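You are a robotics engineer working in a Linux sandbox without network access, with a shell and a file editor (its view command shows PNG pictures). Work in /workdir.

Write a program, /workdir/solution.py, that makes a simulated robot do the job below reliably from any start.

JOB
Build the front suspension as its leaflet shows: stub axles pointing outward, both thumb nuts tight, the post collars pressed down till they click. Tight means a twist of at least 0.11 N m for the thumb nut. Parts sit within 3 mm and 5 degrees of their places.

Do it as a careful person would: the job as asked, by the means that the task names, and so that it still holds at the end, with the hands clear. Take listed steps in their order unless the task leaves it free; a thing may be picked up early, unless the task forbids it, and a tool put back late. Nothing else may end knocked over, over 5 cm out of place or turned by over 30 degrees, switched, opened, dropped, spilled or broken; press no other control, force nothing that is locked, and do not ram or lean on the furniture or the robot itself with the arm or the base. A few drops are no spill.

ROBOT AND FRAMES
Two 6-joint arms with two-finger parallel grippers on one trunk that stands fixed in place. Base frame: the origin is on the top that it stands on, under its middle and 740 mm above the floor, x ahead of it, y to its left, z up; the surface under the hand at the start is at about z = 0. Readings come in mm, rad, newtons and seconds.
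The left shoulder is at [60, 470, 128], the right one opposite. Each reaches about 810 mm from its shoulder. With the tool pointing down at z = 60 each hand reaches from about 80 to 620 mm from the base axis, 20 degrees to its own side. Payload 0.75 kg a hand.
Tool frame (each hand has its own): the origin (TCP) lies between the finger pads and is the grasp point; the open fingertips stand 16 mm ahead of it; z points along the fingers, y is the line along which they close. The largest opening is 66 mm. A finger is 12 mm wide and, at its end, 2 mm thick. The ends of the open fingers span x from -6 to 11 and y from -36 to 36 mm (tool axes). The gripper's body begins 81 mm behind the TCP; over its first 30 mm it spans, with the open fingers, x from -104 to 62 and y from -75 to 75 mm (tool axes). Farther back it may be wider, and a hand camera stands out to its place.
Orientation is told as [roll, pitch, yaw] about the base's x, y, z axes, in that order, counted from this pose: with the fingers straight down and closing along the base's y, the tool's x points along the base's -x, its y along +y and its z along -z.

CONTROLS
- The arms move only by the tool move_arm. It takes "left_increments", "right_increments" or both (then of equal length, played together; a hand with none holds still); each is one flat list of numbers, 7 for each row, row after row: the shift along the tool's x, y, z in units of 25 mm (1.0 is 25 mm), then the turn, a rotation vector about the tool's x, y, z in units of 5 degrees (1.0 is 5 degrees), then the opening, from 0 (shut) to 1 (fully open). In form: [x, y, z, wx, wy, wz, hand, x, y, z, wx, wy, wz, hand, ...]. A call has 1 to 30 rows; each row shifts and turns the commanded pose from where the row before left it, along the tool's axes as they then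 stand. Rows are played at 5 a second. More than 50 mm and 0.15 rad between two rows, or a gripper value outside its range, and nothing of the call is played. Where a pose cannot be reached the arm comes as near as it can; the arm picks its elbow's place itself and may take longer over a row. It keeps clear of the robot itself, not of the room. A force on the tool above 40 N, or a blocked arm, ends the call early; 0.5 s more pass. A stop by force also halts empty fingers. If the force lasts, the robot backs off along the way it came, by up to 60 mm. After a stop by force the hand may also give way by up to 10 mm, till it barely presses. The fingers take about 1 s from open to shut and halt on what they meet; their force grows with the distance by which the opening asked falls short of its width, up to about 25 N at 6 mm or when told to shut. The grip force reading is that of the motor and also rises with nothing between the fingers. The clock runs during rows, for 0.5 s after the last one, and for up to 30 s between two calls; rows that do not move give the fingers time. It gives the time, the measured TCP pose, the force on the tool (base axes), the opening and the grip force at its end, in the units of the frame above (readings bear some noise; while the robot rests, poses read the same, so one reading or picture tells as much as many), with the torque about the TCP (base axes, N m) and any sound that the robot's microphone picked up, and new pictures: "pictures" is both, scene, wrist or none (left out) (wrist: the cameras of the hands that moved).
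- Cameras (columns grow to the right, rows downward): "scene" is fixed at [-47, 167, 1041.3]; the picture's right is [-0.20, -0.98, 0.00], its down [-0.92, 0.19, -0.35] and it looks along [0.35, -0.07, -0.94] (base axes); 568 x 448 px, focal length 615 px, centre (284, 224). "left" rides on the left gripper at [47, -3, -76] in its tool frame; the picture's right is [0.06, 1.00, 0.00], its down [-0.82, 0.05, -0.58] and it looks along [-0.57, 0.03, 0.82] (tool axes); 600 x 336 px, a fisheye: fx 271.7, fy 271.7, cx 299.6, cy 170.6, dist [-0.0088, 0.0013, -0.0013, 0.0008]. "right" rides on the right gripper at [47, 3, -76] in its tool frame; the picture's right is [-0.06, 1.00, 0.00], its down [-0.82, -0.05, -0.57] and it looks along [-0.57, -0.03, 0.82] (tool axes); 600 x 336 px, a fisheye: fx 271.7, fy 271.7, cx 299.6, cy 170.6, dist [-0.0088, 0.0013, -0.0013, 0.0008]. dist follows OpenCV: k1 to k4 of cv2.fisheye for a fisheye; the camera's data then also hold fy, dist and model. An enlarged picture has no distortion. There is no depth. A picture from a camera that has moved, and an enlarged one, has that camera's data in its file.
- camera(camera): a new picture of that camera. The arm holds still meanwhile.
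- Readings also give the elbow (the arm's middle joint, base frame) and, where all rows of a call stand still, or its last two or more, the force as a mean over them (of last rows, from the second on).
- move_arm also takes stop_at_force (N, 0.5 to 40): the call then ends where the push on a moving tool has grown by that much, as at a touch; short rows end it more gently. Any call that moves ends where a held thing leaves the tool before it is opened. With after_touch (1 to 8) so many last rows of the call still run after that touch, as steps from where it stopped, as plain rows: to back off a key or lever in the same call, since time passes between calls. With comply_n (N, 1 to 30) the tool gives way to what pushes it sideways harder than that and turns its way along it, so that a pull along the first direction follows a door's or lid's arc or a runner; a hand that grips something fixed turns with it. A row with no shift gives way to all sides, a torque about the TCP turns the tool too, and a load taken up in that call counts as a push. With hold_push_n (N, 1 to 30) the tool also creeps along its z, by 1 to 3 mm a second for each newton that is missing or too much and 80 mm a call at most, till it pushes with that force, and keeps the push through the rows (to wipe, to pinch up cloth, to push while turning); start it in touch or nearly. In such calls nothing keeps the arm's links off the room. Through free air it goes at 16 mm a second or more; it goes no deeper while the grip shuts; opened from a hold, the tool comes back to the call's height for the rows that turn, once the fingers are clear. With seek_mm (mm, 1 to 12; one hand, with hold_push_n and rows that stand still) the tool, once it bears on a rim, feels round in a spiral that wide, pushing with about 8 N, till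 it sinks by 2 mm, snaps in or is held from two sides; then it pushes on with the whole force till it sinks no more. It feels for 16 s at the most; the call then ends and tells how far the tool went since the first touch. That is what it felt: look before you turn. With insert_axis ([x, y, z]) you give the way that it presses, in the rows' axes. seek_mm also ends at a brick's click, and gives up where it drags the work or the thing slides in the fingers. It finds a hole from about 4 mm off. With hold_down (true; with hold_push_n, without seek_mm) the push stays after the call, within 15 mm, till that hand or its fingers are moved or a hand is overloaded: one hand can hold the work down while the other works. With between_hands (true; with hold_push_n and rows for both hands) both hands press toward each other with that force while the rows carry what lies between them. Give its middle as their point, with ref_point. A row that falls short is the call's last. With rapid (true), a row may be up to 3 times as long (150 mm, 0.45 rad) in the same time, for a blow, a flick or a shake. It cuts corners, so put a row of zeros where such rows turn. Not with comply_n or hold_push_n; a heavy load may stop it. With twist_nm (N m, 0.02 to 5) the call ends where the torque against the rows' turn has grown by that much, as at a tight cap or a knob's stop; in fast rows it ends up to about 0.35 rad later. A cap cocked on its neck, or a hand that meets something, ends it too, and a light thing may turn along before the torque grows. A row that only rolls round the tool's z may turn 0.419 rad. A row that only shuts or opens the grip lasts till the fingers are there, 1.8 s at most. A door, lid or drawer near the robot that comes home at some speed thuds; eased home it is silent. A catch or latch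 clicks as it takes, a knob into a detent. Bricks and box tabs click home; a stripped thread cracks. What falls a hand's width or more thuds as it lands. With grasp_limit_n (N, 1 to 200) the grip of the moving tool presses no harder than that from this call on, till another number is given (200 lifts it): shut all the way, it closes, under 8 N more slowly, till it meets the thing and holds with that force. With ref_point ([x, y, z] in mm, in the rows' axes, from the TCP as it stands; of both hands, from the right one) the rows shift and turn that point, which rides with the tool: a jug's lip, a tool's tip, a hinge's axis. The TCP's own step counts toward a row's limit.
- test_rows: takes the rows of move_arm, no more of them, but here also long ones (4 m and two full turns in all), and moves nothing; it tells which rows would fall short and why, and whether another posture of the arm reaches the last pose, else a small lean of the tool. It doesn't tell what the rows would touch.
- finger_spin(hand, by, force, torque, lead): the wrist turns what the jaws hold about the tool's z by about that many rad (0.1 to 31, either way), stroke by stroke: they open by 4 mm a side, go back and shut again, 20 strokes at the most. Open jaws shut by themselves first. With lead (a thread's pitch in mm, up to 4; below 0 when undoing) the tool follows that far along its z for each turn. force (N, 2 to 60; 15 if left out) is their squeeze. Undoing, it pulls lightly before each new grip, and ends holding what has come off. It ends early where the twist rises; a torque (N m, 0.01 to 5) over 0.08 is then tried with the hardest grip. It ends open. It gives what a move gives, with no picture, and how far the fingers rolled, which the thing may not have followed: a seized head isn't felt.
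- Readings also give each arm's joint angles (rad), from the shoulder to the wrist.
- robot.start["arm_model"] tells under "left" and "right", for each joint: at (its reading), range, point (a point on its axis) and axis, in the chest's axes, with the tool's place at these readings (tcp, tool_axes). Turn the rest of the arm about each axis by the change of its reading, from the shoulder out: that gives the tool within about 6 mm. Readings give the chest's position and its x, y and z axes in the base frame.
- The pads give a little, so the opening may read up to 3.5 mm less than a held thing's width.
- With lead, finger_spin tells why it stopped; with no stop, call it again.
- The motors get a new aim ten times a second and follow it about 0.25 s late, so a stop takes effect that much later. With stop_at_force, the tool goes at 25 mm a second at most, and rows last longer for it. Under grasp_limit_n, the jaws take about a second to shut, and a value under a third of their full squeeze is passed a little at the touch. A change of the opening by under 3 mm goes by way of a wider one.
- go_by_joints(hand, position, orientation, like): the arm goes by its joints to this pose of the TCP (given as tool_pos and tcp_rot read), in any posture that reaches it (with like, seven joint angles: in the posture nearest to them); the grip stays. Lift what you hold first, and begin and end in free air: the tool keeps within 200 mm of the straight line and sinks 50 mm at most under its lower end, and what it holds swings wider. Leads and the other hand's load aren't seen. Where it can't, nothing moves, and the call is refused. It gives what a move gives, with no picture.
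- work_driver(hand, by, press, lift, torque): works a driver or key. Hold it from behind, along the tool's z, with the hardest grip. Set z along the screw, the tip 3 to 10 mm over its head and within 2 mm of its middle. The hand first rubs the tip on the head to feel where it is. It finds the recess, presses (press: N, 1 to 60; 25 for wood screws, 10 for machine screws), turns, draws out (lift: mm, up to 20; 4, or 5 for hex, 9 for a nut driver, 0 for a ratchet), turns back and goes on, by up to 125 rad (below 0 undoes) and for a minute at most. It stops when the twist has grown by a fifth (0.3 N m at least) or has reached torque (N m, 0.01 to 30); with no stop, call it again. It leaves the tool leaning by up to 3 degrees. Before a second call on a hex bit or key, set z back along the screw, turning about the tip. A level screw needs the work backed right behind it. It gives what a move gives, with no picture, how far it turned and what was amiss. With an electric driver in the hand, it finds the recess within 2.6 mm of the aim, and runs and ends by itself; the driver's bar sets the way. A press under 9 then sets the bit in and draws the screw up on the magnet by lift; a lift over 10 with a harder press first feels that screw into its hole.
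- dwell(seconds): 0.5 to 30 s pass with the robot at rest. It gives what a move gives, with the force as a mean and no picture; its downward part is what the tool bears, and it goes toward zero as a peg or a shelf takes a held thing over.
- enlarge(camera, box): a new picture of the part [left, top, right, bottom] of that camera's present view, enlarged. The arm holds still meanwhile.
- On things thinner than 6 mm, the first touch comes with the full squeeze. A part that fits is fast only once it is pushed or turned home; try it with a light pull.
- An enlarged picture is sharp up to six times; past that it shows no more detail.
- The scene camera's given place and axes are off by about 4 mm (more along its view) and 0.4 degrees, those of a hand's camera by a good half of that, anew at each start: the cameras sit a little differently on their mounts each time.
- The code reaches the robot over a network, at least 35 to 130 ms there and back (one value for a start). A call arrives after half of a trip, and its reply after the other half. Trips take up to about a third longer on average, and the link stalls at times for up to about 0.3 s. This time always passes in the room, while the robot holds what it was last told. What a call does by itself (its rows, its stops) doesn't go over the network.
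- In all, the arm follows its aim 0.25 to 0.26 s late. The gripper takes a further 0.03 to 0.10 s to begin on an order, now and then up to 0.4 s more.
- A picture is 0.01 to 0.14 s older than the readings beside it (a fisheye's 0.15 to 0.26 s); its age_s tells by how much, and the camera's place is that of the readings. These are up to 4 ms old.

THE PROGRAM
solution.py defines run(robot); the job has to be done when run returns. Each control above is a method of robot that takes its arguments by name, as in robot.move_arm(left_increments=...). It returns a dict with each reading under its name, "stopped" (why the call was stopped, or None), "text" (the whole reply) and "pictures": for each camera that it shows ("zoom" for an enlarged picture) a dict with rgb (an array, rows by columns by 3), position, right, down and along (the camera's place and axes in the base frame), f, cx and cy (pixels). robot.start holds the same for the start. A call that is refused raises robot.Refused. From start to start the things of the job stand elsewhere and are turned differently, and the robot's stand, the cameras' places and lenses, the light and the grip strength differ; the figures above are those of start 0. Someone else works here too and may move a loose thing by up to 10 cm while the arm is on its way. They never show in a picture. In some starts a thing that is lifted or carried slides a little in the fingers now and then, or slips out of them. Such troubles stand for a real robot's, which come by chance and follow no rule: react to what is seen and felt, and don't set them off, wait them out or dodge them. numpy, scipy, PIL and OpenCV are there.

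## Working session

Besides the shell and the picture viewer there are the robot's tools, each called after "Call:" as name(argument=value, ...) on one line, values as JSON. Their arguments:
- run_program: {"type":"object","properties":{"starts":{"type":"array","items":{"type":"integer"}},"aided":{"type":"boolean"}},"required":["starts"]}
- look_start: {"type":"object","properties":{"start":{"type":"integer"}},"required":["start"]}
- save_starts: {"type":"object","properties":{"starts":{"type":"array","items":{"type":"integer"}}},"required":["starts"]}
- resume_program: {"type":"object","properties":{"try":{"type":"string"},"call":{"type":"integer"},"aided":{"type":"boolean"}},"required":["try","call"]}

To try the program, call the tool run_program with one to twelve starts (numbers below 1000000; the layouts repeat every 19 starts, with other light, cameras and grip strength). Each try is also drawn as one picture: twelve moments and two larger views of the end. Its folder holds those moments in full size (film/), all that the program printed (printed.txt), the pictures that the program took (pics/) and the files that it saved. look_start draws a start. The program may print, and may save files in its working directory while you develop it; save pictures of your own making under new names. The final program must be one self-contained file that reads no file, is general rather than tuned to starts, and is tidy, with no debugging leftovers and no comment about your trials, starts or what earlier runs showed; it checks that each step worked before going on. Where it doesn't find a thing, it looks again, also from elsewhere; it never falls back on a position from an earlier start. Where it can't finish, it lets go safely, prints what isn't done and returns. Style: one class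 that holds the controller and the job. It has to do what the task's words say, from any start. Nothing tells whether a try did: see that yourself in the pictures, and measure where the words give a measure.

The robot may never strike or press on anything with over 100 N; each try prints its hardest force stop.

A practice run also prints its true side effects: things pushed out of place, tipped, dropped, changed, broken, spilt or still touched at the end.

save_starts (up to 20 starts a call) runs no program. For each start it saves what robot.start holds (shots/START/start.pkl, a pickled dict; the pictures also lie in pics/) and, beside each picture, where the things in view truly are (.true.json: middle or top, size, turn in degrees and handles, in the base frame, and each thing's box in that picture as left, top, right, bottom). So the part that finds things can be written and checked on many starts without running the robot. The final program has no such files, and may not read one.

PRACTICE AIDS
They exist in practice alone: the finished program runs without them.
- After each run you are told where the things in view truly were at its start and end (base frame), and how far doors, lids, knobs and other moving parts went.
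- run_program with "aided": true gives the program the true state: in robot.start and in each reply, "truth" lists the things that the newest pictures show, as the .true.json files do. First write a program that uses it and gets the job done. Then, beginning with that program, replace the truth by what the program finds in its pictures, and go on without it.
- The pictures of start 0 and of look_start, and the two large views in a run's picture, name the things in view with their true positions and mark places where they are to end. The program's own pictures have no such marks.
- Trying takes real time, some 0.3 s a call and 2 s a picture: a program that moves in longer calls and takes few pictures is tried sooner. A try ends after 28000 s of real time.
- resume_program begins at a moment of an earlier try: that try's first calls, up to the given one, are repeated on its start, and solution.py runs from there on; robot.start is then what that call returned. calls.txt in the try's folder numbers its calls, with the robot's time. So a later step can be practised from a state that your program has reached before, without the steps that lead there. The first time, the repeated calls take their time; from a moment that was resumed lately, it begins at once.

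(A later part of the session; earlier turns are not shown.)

```bash
cd /workdir && awk '/cross brace/{f=1} f' runs/036_start132/log.txt | cut -c1-190 | head -90; echo ......; grep -n -B12 -A12 "STOP.*limit" runs/036_start133/log.txt | cut -c1-220
```

```text
 795 118 c439 v89 plan cross brace [  53.45 -154.4     0.  ] right 0.00 0.00 None
 800 119 c442 v90 inspect cross brace 0.59 [-0.71  0.61 -0.78] [-0.28 -0.26 -0.37  0.01  0.07  0.04]
 807 119 c446 v90 grasp 0.00 [ 0.26 -0.57  0.58 -0.04  0.28 -0.02] 25.30
 807 119 c446 v90 LOST LookupError('the fingers have not closed on the cross brace') [  55.47 -154.47   16.22]
 824 127 c455 v92 surveyed; missing []
 824 128 c455 v92 plan cross brace [ 37.6  -72.47   0.  ] left 4.69 42.00 [142.34 104.42]
 840 128 c458 v92 STOP move_arm None ["left hand out of reach, approached as far as the arm can: row 1 (row 1: the arm would meet the robot's body; short by 6.0 mm and 0.0 rad)"]
 841 129 c461 v93 inspect cross brace 0.71 [-0.64  0.57 -0.34] [-0.74  1.22 -0.49 -0.03  0.14  0.05]
 842 129 c462 v93 STOP move_arm None ["left hand out of reach, approached as far as the arm can: row 1 (row 1: the arm would meet the robot's body; short by 4.0 mm and 0.0 rad)"]
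 843 129 c463 v93 grasp 27.30 [-27.93  -2.68 -29.07   0.59   0.35   0.02] 0.00
 843 129 c463 v93 LOST LookupError('the fingers have not closed on the cross brace') [ 45.99 -69.48  58.67]
 870 139 c476 v96 surveyed; missing []
 870 139 c476 v96 plan cross brace [ 37.57 -72.18   0.  ] left 7.69 42.00 [142.34 104.42]
 885 140 c479 v96 STOP move_arm None ["left hand out of reach, approached as far as the arm can: row 1 (row 1: the arm would meet the robot's body; short by 9.0 mm and 0.0 rad)"]
 886 140 c482 v97 inspect cross brace 0.69 [-0.63  0.58 -0.33] [-0.51  1.17 -0.32 -0.04  0.12  0.15]
 888 141 c483 v97 STOP move_arm None ["left hand out of reach, approached as far as the arm can: row 1 (row 1: the arm would meet the robot's body; short by 6.0 mm and 0.0 rad)"]
 888 141 c484 v97 grasp 27.00 [-28.98  -2.3  -31.26   0.5    0.32  -0.29] 0.00
 888 141 c484 v97 LOST LookupError('the fingers have not closed on the cross brace') [ 46.29 -69.47  61.  ]
 917 152 c497 v100 located cross brace 0 0.74 (array([ 38.  , -72.64,   3.88]), 3)
 917 154 c497 v100 plan cross brace [ 38.   -72.64   0.  ] left 10.69 42.00 [142.34 104.42]
 940 155 c500 v100 STOP move_arm None ["left hand out of reach, approached as far as the arm can: row 1 (row 1: the arm would meet the robot's body; short by 7.0 mm and 0.0 rad)"]
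 942 155 c503 v101 inspect cross brace 0.70 [-0.63  0.57 -0.33] [-0.26  0.9  -0.36 -0.03  0.11  0.23]
 943 155 c504 v101 STOP move_arm None ["left hand out of reach, approached as far as the arm can: row 1 (row 1: the arm would meet the robot's body; short by 4.0 mm and 0.0 rad)"]
 944 155 c505 v101 grasp 27.00 [-28.74  -2.91 -30.36   0.82   0.43  -0.19] 0.00
 944 155 c505 v101 LOST LookupError('the fingers have not closed on the cross brace') [ 45.93 -69.17  60.17]
 972 167 c518 v104 located cross brace 0 0.75 (array([ 37.76, -72.6 ,   3.09]), 2)
 972 169 c518 v104 plan cross brace [ 37.76 -72.6    0.  ] left 13.69 42.00 [142.34 104.42]
 996 169 c521 v104 STOP move_arm None ["left hand out of reach, approached as far as the arm can: row 1 (row 1: the arm would meet the robot's body; short by 8.0 mm and 0.0 rad)"]
 997 170 c524 v105 inspect cross brace 0.69 [-0.61  0.58 -0.33] [-0.59  0.95 -0.6  -0.04  0.14  0.14]
 999 170 c525 v105 STOP move_arm None ["left hand out of reach, approached as far as the arm can: row 1 (row 1: the arm would meet the robot's body; short by 4.0 mm and 0.0 rad)"]
1000 170 c526 v105 grasp 27.00 [-30.01  -2.44 -29.78   0.69   0.31  -0.34] 0.00
1000 170 c526 v105 LOST LookupError('the fingers have not closed on the cross brace') [ 45.04 -69.77  60.59]
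1028 181 c539 v108 located cross brace 0 0.75 (array([ 37.73, -72.83,   3.21]), 2)
1028 183 c539 v108 plan cross brace [ 37.73 -72.83   0.  ] left 16.69 42.00 [142.34 104.42]
1051 183 c542 v108 STOP move_arm None ["left hand out of reach, approached as far as the arm can: row 1 (row 1: the arm would meet the robot's body; short by 6.0 mm and 0.0 rad)"]
1052 184 c545 v109 inspect cross brace 0.69 [-0.65  0.55 -0.33] [-0.61  0.64 -0.27 -0.04  0.07  0.12]
1053 184 c546 v109 STOP move_arm None ["left hand out of reach, approached as far as the arm can: row 1 (row 1: the arm would meet the robot's body; short by 3.0 mm and 0.017 rad)"]
1054 184 c547 v109 grasp 27.00 [-28.57  -3.2  -30.12   0.49   0.43  -0.51] 0.10
1054 184 c547 v109 LOST LookupError('the fingers have not closed on the cross brace') [ 45.8  -68.78  59.88]
1083 195 c560 v112 located cross brace 0 0.75 (array([ 37.87, -72.96,   3.69]), 3)
1083 196 c560 v112 plan cross brace [ 37.87 -72.96   0.  ] left 19.69 42.00 [142.34 104.42]
1106 197 c563 v112 STOP move_arm None ["left hand out of reach, approached as far as the arm can: row 1 (row 1: the arm would meet the robot's body; short by 6.0 mm and 0.0 rad)"]
1107 198 c566 v113 inspect cross brace 0.71 [-0.64  0.59 -0.31] [-0.49  0.47 -0.46 -0.03  0.14  0.13]
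1108 198 c567 v113 STOP move_arm None ["left hand out of reach, approached as far as the arm can: row 1 (row 1: the arm would meet the robot's body; short by 3.0 mm and 0.017 rad)"]
1109 198 c568 v113 grasp 27.00 [-29.73  -1.03 -30.75   0.57   0.44  -0.02] 0.00
1109 198 c568 v113 LOST LookupError('the fingers have not closed on the cross brace') [ 45.92 -70.95  61.13]
1137 209 c581 v116 located cross brace 0 0.76 (array([ 37.8 , -72.74,   3.24]), 2)
1137 211 c581 v116 plan cross brace [ 37.8  -72.74   0.  ] left 22.69 42.00 [142.34 104.42]
1161 212 c584 v116 STOP move_arm None ["left hand out of reach, approached as far as the arm can: row 1 (row 1: the arm would meet the robot's body; short by 6.0 mm and 0.0 rad)"]
1162 212 c587 v117 inspect cross brace 0.71 [-0.63  0.56 -0.36] [-0.55  0.78 -0.44 -0.04  0.15  0.15]
1163 212 c588 v117 STOP move_arm None ["left hand out of reach, approached as far as the arm can: row 1 (row 1: the arm would meet the robot's body; short by 4.0 mm and 0.017 rad)"]
1164 212 c589 v117 grasp 27.00 [-29.78  -2.54 -29.59   0.67   0.22  -0.09] 0.10
1164 212 c589 v117 LOST LookupError('the fingers have not closed on the cross brace') [ 44.87 -69.67  60.29]
1192 223 c602 v120 located cross brace 0 0.75 (array([ 37.73, -72.79,   3.26]), 2)
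1192 224 c602 v120 plan cross brace [ 37.73 -72.79   0.  ] left 25.69 42.00 [142.34 104.42]
1214 225 c605 v120 STOP move_arm None ["left hand out of reach, approached as far as the arm can: row 1 (row 1: the arm would meet the robot's body; short by 6.0 mm and 0.0 rad)"]
1215 225 c608 v121 inspect cross brace 0.71 [-0.65  0.51 -0.36] [-0.56  0.85 -0.28 -0.02  0.2   0.23]
1216 225 c609 v121 STOP move_arm None ["left hand out of reach, approached as far as the arm can: row 2 (row 2: the arm would meet the robot's body; short by 12.0 mm and 0.0 rad)"]
1217 225 c610 v121 grasp 27.00 [-30.34  -1.92 -29.94   0.4    0.17   0.05] 0.10
1217 225 c610 v121 LOST LookupError('the fingers have not closed on the cross brace') [ 44.6  -70.47  60.93]
1245 235 c623 v124 located cross brace 0 0.74 (array([ 38.09, -72.81,   3.72]), 2)
1245 237 c623 v124 plan cross brace [ 38.09 -72.81   0.  ] left 28.69 42.00 [142.34 104.42]
1267 238 c626 v124 STOP move_arm None ["left hand out of reach, approached as far as the arm can: row 1 (row 1: the arm would meet the robot's body; short by 6.0 mm and 0.0 rad)"]
1268 238 c629 v125 inspect cross brace 0.71 [-0.63  0.58 -0.33] [-0.3   0.76 -0.26 -0.03  0.1   0.29]
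1270 238 c630 v125 STOP move_arm None ["left hand out of reach, approached as far as the arm can: row 1 (row 1: the arm would meet the robot's body; short by 3.0 mm and 0.017 rad)"]
1270 238 c631 v125 grasp 27.00 [-28.76  -1.68 -29.17   0.64   0.31  -0.47] 0.00
1270 238 c631 v125 LOST LookupError('the fingers have not closed on the cross brace') [ 45.37 -70.57  59.3 ]
1299 250 c644 v128 located cross brace 0 0.76 (array([ 37.61, -72.72,   2.83]), 2)
1299 251 c644 v128 plan cross brace [ 37.61 -72.72   0.  ] left 31.69 42.00 [142.34 104.42]
1322 252 c647 v128 STOP move_arm None ["left hand out of reach, approached as far as the arm can: row 1 (row 1: the arm would meet the robot's body; short by 7.0 mm and 0.0 rad)"]
1324 253 c650 v129 inspect cross brace 0.71 [-0.64  0.57 -0.35] [-0.62  0.77 -0.4  -0.04  0.16  0.13]
1325 253 c651 v129 STOP move_arm None ["left hand out of reach, approached as far as the arm can: row 2 (row 2: the arm would meet the robot's body; short by 12.0 mm and 0.0 rad)"]
1326 253 c652 v129 grasp 27.00 [-30.04  -1.29 -30.08   0.33   0.34  -0.02] 0.20
1326 253 c652 v129 LOST LookupError('the fingers have not closed on the cross brace') [ 45.08 -70.86  60.83]
1354 264 c665 v132 located cross brace 0 0.75 (array([ 37.88, -72.76,   3.46]), 2)
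1354 266 c665 v132 plan cross brace [ 37.88 -72.76   0.  ] left 34.69 42.00 [142.34 104.42]
1378 267 c668 v132 STOP move_arm None ["left hand out of reach, approached as far as the arm can: row 1 (row 1: the arm would meet the robot's body; short by 6.0 mm and 0.0 rad)"]
1379 268 c671 v133 inspect cross brace 0.70 [-0.64  0.55 -0.34] [-0.35  0.83 -0.4  -0.04  0.09  0.1 ]
1380 268 c672 v133 STOP move_arm None ["left hand out of reach, approached as far as the arm can: row 1 (row 1: the arm would meet the robot's body; short by 4.0 mm and 0.0 rad)"]
1381 268 c673 v133 grasp 27.00 [-30.81  -2.63 -30.15   0.72   0.27  -0.04] 0.00
1381 268 c673 v133 LOST LookupError('the fingers have not closed on the cross brace') [ 44.32 -69.76  61.4 ]
1409 279 c686 v136 located cross brace 0 0.76 (array([ 37.65, -72.57,   3.22]), 2)
1409 281 c686 v136 plan cross brace [ 37.65 -72.57   0.  ] left 37.69 42.00 [142.34 104.42]
1433 282 c689 v136 STOP move_arm None ["left hand out of reach, approached as far as the arm can: row 1 (row 1: the arm would meet the robot's body; short by 8.0 mm and 0.0 rad)"]
1434 282 c692 v137 inspect cross brace 0.70 [-0.64  0.57 -0.35] [-0.4   0.93 -0.36 -0.03  0.12  0.12]
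1435 283 c693 v137 STOP move_arm None ["left hand out of reach, approached as far as the arm can: row 1 (row 1: the arm would meet the robot's body; short by 3.0 mm and 0.0 rad)"]
1436 283 c694 v137 grasp 27.00 [-29.88  -2.54 -30.05   0.6    0.34   0.02] 0.20
1436 283 c694 v137 LOST LookupError('the fingers have not closed on the cross brace') [ 44.75 -69.67  60.7 ]
1464 294 c707 v140 located cross brace 0 0.75 (array([ 37.9 , -72.89,   3.17]), 2)
1464 297 c707 v140 plan cross brace [ 37.9  -72.89   0.  ] left 40.69 42.00 [142.34 104.42]
......
282-1444 134 c834 v115 sink 2 [-0.11  0.29  0.07 -0.23  0.28  0.04] [1.94, -2.11, 13.67]
283-1450 135 c839 v116 check foam bumper 0.61 377.15 [-0.2   0.42 -0.08 -0.54 -0.   -0.02] [0.61 0.61] 0.61
284-1450 135 c839 v116 SAVED
285-1450 135 c839 v116 STAGE bumper plate [  17.42 -135.59] -50.89
286-1461 136 c843 v117 inspect bumper plate 0.64 [ 0.16 -1.01 -0.2 ] [ 0.72  0.02  0.22 -0.02  0.17  0.11]
287-1467 136 c847 v117 grasp 19.40 [-0.38 -0.85  0.34  0.03 -0.15  0.11] 33.20
288-1470 136 c850 v118 grip bumper plate 0.62 384.24 [-0.02 -0.26 -0.24 -0.09  0.49  0.14] 19.40 0.62 0.62
289-1491 137 c858 v118 plan bumper plate [392.44 -20.67   0.  ] left 2.25 8.00 None
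290-1509 138 c863 v119 inspect bumper plate 0.67 [ 0.11 -0.9   0.03] [-0.17 -1.11  0.6   0.01 -0.08 -0.13]
291-1514 138 c866 v119 grasp 19.40 [-0.16 -5.44  0.1  -0.02  0.16 -0.31] 33.60
292-1514 139 c866 v119 aside (np.float64(0.6), array([18.,  0.,  5.])) 5.48
293-1521 140 c871 v120 grip bumper plate 0.69 384.85 [-0.12  0.   -0.6   0.07  0.26  0.06] 19.40 0.69 0.69
294:1525 141 c872 v120 STOP move_arm stopped in row 8 (left hand): the force on the tool passed its limit at 40 N (the readings are from after the stop); the commanded pose is now the measured one []
295-1534 141 c877 v121 chassis 0.71 168.22 [-0.2  -0.02 -0.28 -0.1   0.08  0.12]
296-1537 141 c880 v122 grip bumper plate 0.19 377.84 [-2.1   0.11  3.53  0.13  5.   -1.8 ] 19.40 0.15 0.19
297-1545 141 c885 v122 engage 0 0 [-0.31 -2.4   3.55 -0.19 -2.4   4.01]
298-1547 141 c886 v122 sink 5 [ 0.42 -0.48 -3.2   0.13 -0.48 -3.03] [3.37, -13.91, 5.83]
299-1548 141 c887 v122 sink 8 [ 0.33 -0.26 -4.66  0.17 -0.26 -4.56] [3.69, -12.35, 6.54]
300-1552 142 c888 v122 sink 2 [-0.19 -0.27  0.59  0.04 -0.26  0.84] [3.18, -11.87, 6.35]
301-1558 142 c893 v123 check bumper plate 0.53 461.60 [-0.3   0.18  0.92  0.52  0.12 -0.78] [0.53 0.53] 0.42
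302-1558 142 c893 v123 SAVED
303-1558 143 c893 v123 plan post collar [237.03 132.36   0.  ] left 0.00 0.00 None
304-1565 143 c896 v124 inspect post collar 0.74 [-0.09 -1.27 -0.16] [ 0.12 -1.73  0.44 -0.01 -0.08 -0.58]
305-1578 143 c905 v124 grasp 13.70 [ 0.33 -0.79  0.1   0.16  0.08  0.31] 33.00
306-1581 143 c908 v125 grip post collar 0.67 151.20 [ 0.47  0.   -0.37  0.1  -0.17  0.01] 13.70 0.67 0.62
```

```bash
cd /workdir && ls && wc -l src/*.py && cat mkfinal.py && cat mk.sh && cat ed.py
```

```text
an11.py
an11b.py
an7.py
an7b.py
an7c.py
an9.py
col1.py
col2.py
det.py
det2.py
det3.py
det4.py
dev
dr.py
dr0.py
ed.py
findch.py
fit_c7.py
fitf.py
fitp.py
fitp2.py
fr1.py
fr2.py
gr.py
grid.py
leaf.py
leaf2.py
lf.py
lib.py
loc.py
loc2.py
mk.sh
mkfinal.py
mock.py
models.py
mos.py
mv.py
nm.py
old
pics
plan1.py
plan2.py
pr.py
rect.py
rp.py
runs
sheet.py
shots
sm.py
solution.py
spr.py
spr2.py
src
st1.py
start0
sv.py
sv2.py
sv3.py
sv4.py
t1.py
tmp
   261 src/a_geom.py
   191 src/b_shapes.py
   271 src/c_view.py
   163 src/d_arm.py
   373 src/e_ctl.py
    89 src/f_find.py
    92 src/g_hold.py
   164 src/g_rescue.py
   415 src/h_job.py
  2019 total
import glob, re
text = "".join(open(f).read() for f in sorted(glob.glob("src/*.py")))
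text = text.replace("if self.chassis is None: self.prepare(); self.note('prepared')", "self.prepare()")
text = text.replace("except LookupError as trouble:", "except LookupError:")
lines = [l for l in text.split("\n") if not re.match(r"\s*self\.(note\(|dbg )", l)]
text = "\n".join(lines).rstrip() + "\n\n\ndef run(robot):\n    SuspensionBuilder(robot).build()\n"
assert "note(" not in text and "dbg" not in text
open("solution.py", "w").write(text)
#!/bin/bash
cd /workdir; cat src/*.py dev/hooks.py $(for n in "$@"; do echo dev/$n.py; done) > solution.py; python -m py_compile solution.py && rm -rf __pycache__
def sub(f,old,new):
    f='/workdir/src/'+f+'.py' if '/' not in f else f
    s=open(f).read(); assert s.count(old)>=1,(f,old); open(f,'w').write(s.replace(old,new))
def between(f,a,b,new):
    f='/workdir/src/'+f+'.py'
    s=open(f).read(); i=s.index(a); j=s.index(b,i) if b else len(s); open(f,'w').write(s[:i]+new+s[j:])
```

```bash
cd /workdir && cat src/g_hold.py src/g_rescue.py
```

```text
    # ------------------------------------------------------------ choosing how to hold a part

    def strain(self, arm, hold, tool, rise, clutter):
        """How awkward it is to come down by the rise to this pose, and to shut and open the fingers there."""
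        low = reach(arm, tool)
        high = None if low is None else reach(arm, shifted(tool, rise), low)
        room = -9 if high is None else self.room(tool, hold.width + hold.slack, clutter, fingers_at(tool, hold.width))
        if room < 0.8:
            return np.inf
        lean, margin = tilt_of(tool @ pose(rotation=DOWN)), 2.5 if tool[2, 3] > 38 else 6
        return max(0, margin - room) / 2 + max(0, 0.8 - high[2]) * 4 + max(0, abs(low[5]) - 1.6) + 6 * lean

    def easiest(self, arm, hold, place, rise, clutter, failures=()):
        """The least strain, and the tool's pose, for holding a part so at any of its like turns at this place."""
        def cost(tool):
            tried = sum(norm(turn_of(inv(failed) @ tool)) < 0.3 for failed in failures)
            return self.strain(arm, hold, tool, rise, clutter) + hold.cost + 3 * tried
        tools = [place @ spin @ hold.tool for spin in turns_of(hold.kind, 20)]
        return min(((cost(tool), tool) for tool in tools), key=lambda item: item[0])

    def picks_of(self, part, grasps, leans, clutter):
        """The ways to take a part where it is, each with its arm, hold, tool pose and cost."""
        for lean, arm in product(leans, self.arms):
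            for hold in holds_of(part.kind, grasps, lean):
                cost, tool = self.easiest(arm, hold, part.place, hold.clear, clutter, part.failures)
                yield Record(arm=arm, hold=hold, tool=tool, cost=cost, stop=None)

    def plan(self, part, step):
        """The first move of a part toward its seat: a pick, with a stop on the table if it needs another hold."""
        clutter = with_columns(self.clutter(skip=part))
        picks, fits = [], []
        for lean in LEANS:
            for pick in self.picks_of(part, part.kind.grasps, [lean], clutter):
                fit = Record(arm=pick.arm, hold=pick.hold, cost=np.inf)
                if pick.hold.cost == 0 and lean <= 16:
                    fit.cost = self.easiest(fit.arm, fit.hold, self.seat_of(step), Z * (step.entry + 6), clutter)[0]
                picks.append(pick)
                fits.append(fit)
            pick, fit = min(zip(picks, fits), key=lambda pair: pair[0].cost + 2 * pair[1].cost)
            best = min(fit.cost for fit in fits)
            if pick.cost + 2 * fit.cost < 2.5 + lean / 2:
                break
        if pick.cost + 2 * fit.cost < min(pick.cost for pick in picks) + 2 * best + 6:
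            return pick
        picks.sort(key=lambda pick: pick.cost)
        return self.plan_stop(part, clutter, product(picks[:4], [fit for fit in fits if fit.cost < best + 0.5][:3]))

    def freedom(self, spot, clutter):
        """How far round a spot the table is bare."""
        taken = np.r_[clutter[clutter[:, 2] < 8], self.strays]
        return min(norm((taken - spot)[:, :2], axis=1).min(),
                   *(distance(shape, place, spot[None])[0] for shape, place in self.furniture()))

    def plan_stop(self, part, clutter, pairs):
        """Finds a free place on the table where the first hold of one of the pairs can leave a part for the second."""
        kind, best = part.kind, None
        spots = [spot for spot in SPOTS if self.freedom(spot, clutter) > kind.radius + 16]
        for first, second in pairs:
            def stretch(spot):
                return 20 * norm(spot - part.place[:3, 3]) + \
                    sum(max(abs(norm((spot - arm.points[1])[:2]) - 400), 60) ** 2 for arm in (first.arm, second.arm))
            for spot in sorted(spots, key=stretch)[:60:4] if first.cost < np.inf else []:
                for yaw in rad(np.arange(0, kind.likeness or 1, 30)):
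                    place = pose(spot, yaw=yaw) @ pose(-kind.middle)
                    cost, tool = self.easiest(first.arm, first.hold, place, first.hold.clear, clutter)
                    if cost < np.inf:
                        cost += first.cost + self.easiest(second.arm, second.hold, place, second.hold.clear, clutter)[0]
                    if cost < (best.total if best else np.inf):
                        best = Record(**{**vars(first), "stop": tool, "total": cost})
                if best and best.total < 2 * first.cost + second.cost + 1.5:
                    return best
        return best

    def plan_clearing(self, part):
        """A move to a freer place for a part that the assembly would hem in before its turn comes; else None."""
        last = max(k for k, step in enumerate(self.steps) if step.kind is part.kind)
        coming = [apply(self.seat_of(step), step.kind.shape.cloud) for step in self.steps[:last] if step.part is None]
        if not any(norm((points - part.place[:3, 3])[:, :2], axis=1).min() < 130 for points in coming):
            return None
        now = self.clutter(skip=part)
        now, later = with_columns(now), with_columns(np.concatenate([now, *coming]))
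        cost = min(pick.cost for pick in self.picks_of(part, part.kind.grasps, LEANS[:2], later))
        if cost < 2:
            return None
        picks = sorted(self.picks_of(part, part.kind.grasps, LEANS, now), key=lambda pick: pick.cost)
        return self.plan_stop(part, later, zip(picks[:3], picks)) if picks[0].cost + 1.5 < cost else None

    def seat_of(self, step):
        if step.base is None:
            return self.chassis @ step.seat
        return (step.base.part.place if step.base.part else self.seat_of(step.base)) @ step.seat

    # ------------------------------------------------------------ getting back a part that fell

    def gaps(self, points):
        """The distances of the points from the table and from all that stands on it; below zero inside."""
        shapes = self.fixtures(np.eye(4)) + [(part.kind.shape, part.place) for part in self.loose()]
        middle, radius = points.mean(0), norm(points - points.mean(0), axis=1).max()
        gaps = [distance(shape, place, points) for shape, place in shapes
                if norm(apply(place, shape.middle) - middle) < shape.radius + radius + 5]
        return np.min([points[:, 2], *gaps], axis=0)

    def locate(self, kind, target):
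        """Looks at a spot from several sides; gives the place of a part that lies near it in any attitude, or None."""
        sides = [(0, (20, 10, 30)), (1.2, (-5, 5, -15, 15)), (-1.2, (-5, 5, -15, 15)), (0, (-15, -5, 0))]
        tours = [(arm, [q for side in sides if (q := self.overlook(arm, target, 300, *side)) is not None])
                 for arm in self.arms]
        arm, tour = max(tours, key=lambda item: len(item[1]) - norm(item[0].points[1] - target) / 1000)
        if len(tour) < 2:
            return None
        self.activate(arm)
        views = []
        for q in tour:
            self.travel(arm, q, rest=3, width=OPEN)
            views.append(self.look(arm, frame=SURVEY_FRAME))
        return self.make_out(kind, target, views)

    def make_out(self, kind, target, views):
        """The place near the target at which a part that rests on something best explains these pictures, or None."""
        known = [(CHASSIS, self.chassis)]
        known += [(part.kind.shape, part.place) for part in self.parts if part.place is not None]
        for view in views:
            view.camera = self.camera_of(view)
            view.known, screens = (view.fingers + [(shape, inv(view.camera) @ place) for shape, place in shapes]
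                                   for shapes in (known, self.furniture()))
            single_out(view, kind, screens)
        best = max(kind.clarity, 0.35), None
        for first in range(len(views[:3])):
            for quality, place in tumbled(views[first:] + views[:first], kind, target, 120):
                points = apply(place, kind.shape.cloud)
                if quality > best[0] and abs(self.gaps(points).min()) < 3.5 and hue_share(views, points) > 0.4 \
                        and not any(overlap(kind, place, part) for part in self.parts if part.place is not None):
                    best = quality, place
            self.note('located', kind.name, first, best[0], None if best[1] is None else (apply(best[1], kind.shape.middle), round(np.degrees(tilt_of(best[1])))))
            if best[0] > 0.55:
                break
        return best[1]

    def ways_out(self, points, radii=(18, 36, 60)):
        """Shifts that raise a part with these points, at once or after a step aside, with costs for grazing."""
        ways = []
        for lift, aside in product((5, 14), np.vstack([[0, 0], *(circle(radius, count=8) for radius in radii)])):
            way = np.array([[0, 0, 3], [0, 0, lift], [*aside, lift], [*aside, 100]])
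            shifts = np.concatenate([np.linspace(a, b, int(norm(b - a) / 4) + 2) for a, b in zip(way, way[1:])])
            gaps = self.gaps(np.concatenate([points + shift for shift in shifts])).reshape(len(shifts), -1).min(1)
            ways.append((np.maximum(0, np.minimum(shifts[:, 2] - 3, 4) - gaps).sum() / 3 + norm(aside) / 30, way[2:]))
        return sorted(ways, key=lambda way: way[0])

    def open_way(self, ways, tool, width, clutter):
        """The cost and the step aside of the first of these ways out that has room for the hand; else None."""
        for cost, (aside, up) in ways:
            shifts = [aside / 2, *np.linspace(aside, up, 6)]
            if all(self.room(shifted(tool, by), width, clutter) > 0.8 for by in shifts):
                return cost, aside
        return None

    def step_aside(self, arm, tool, aside):
        """Raises the held part a little and moves it out from under what overhangs it."""
        for shift in (aside * Z, aside):
            self.guide(arm, shifted(tool, shift), speed=6, rest=1, free=False)

    def plan_righting(self, part, place):
        """A pinch that takes a part from where it fell, and the place at which it can then be set most upright."""
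        clutter, exits = self.clutter(), self.ways_out(apply(place, part.kind.shape.cloud[::2]))[:8]
        moves = []
        for hold in pinches_of(part.kind, place):
            tool, width = place @ hold.tool, hold.width + hold.slack
            fingers = np.concatenate([apply(at, shape.corners) for shape, at in fingers_at(tool, width)])
            if fingers[:, 2].min() < 0.2 or self.gaps(fingers).min() < 0.2:
                continue
            near = np.r_[clutter, apply(place, hold.rest)]
            cost, arm = min(((self.strain(arm, hold, tool, hold.clear, near), arm) for arm in self.arms),
                            key=lambda item: item[0])
            way_in = [hold.clear / 3, hold.clear * 2 / 3] + [hold.clear + Z * rise for rise in (0, 15, 30, 50)]
            if cost == np.inf or any(self.room(shifted(tool, by), width, near) < 0.8 for by in way_in):
                continue
            tried = sum(norm(turn_of(inv(failed) @ tool)) < 0.4 and norm((failed - tool)[:3, 3]) < 12
                        for failed in part.failures)
            if way := self.open_way(exits, tool, hold.width, clutter):
                layings = layings_of(hold)
                moves.append(Record(arm=arm, hold=hold, tool=tool, layings=layings, aside=way[1],
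                                    cost=cost / 2 + hold.cost + way[0] + 3 * tried + layings[0][0]))
        for move in sorted(moves, key=lambda move: move.cost)[:5]:
            move.stop = self.plan_laying(move, clutter)
            if move.stop is not None:
                return move
        return None

    def plan_laying(self, move, clutter):
        """The tool's pose for setting a pinched part down on bare table, where a hand can lean either way."""
        arm, hold = move.arm, move.hold
        spots = sorted(SPOTS, key=lambda spot: abs(norm((spot - arm.points[1])[:2]) - 400) / 4
                       - min(self.freedom(spot, clutter), hold.kind.radius + 60))
        choices = []
        for (cost, laying), spot, yaw in product(move.layings[:3], spots[:12:3], rad(np.arange(0, 360, 30))):
            tool = pose(yaw=yaw) @ laying
            tool = shifted(tool, (spot - apply(tool @ inv(hold.tool), hold.kind.shape.middle)) * [1, 1, 0])
            cost += self.strain(arm, hold, tool, Z * 20, clutter) / 2
            if cost < np.inf and tipped(hold.kind, tool @ inv(hold.tool)) > rad(70):
                cost += min(9, self.strain(arm, hold, hand_pose(spot + Z * 16, yaw, PITCHES[0]), Z * 20, clutter)) / 2
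            choices.append((cost, tool))
        cost, tool = min(choices, key=lambda choice: choice[0])
        return tool if cost < np.inf else None

    def set_right(self, part, move):
        """Lifts a part from where it fell and sets it down as planned; gives the spot where it then lies."""
        arm, hold = move.arm, move.hold
        self.activate(arm)
        part.failures.append(move.tool)
        with suppress(LookupError):
            self.travel(arm, reach(arm, shifted(move.tool, hold.clear), strict=False), rest=3,
                        width=hold.width + hold.slack, heights=(65, 115, 170))
            self.seize(arm, part, hold)
            self.step_aside(arm, move.tool, move.aside)
            self.glide(arm, self.raised(arm, arm.q, 100), speed=12, rest=2)
            self.put_down(arm, move.stop @ inv(hold.tool))
            return apply(move.stop, TIPS)
        spot = true_tool(arm, arm.q)[:3, 3]
        self.note('righting failed', spot)
        self.let_go(arm, 110)
        return spot

    def seek(self, part, spot):
        """The place of a lost part: near the spot, else upright anywhere, else fallen ever farther off."""
        part.place = None
        grid = sorted(product((110, 270, 430), range(-340, 440, 155)), key=lambda xy: norm(spot[:2] - xy))
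        for count, xy in enumerate([spot[:2], *grid]):
            place = self.locate(part.kind, np.array([*xy, 15.0]))
            if place is None and count == 4:
                self.survey([part.kind], spot)
                place, part.place = part.place, None
            if place is not None:
                return place
        raise RuntimeError(f"the {part.kind.name} was not found")

    def recover(self, part, step, spot):
        """Searches outward from a spot for a part that fell, and stands it upright where it can be picked."""
        kind = part.kind
        for _ in range(8):
            place = self.seek(part, spot)
            if tipped(kind, place) < rad(25 if kind is SPRING else 5) and abs(lowest([(kind.shape, place)])) < 2.5:
                middle = kind.shape.middle * [1, 1, 0]
                part.place = upright(pose(apply(place, kind.shape.middle), place[:3, :3]) @ pose(-middle))
                part.clear = False
                if self.plan(part, step):
                    return
                part.place = None
            move = self.plan_righting(part, place)
            self.note('righting', move and (move.arm.side, round(move.cost, 1), round(move.hold.width, 1), round(np.degrees(tilt_of(move.tool @ FLIP))), round(np.degrees(tipped(part.kind, move.stop @ inv(move.hold.tool)))), move.stop[:3, 3], move.aside))
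            if move is None:
                break
            part.place = place
            spot = self.set_right(part, move)
        part.place = None
        raise RuntimeError(f"the {kind.name} lies where or how it cannot be picked")
```

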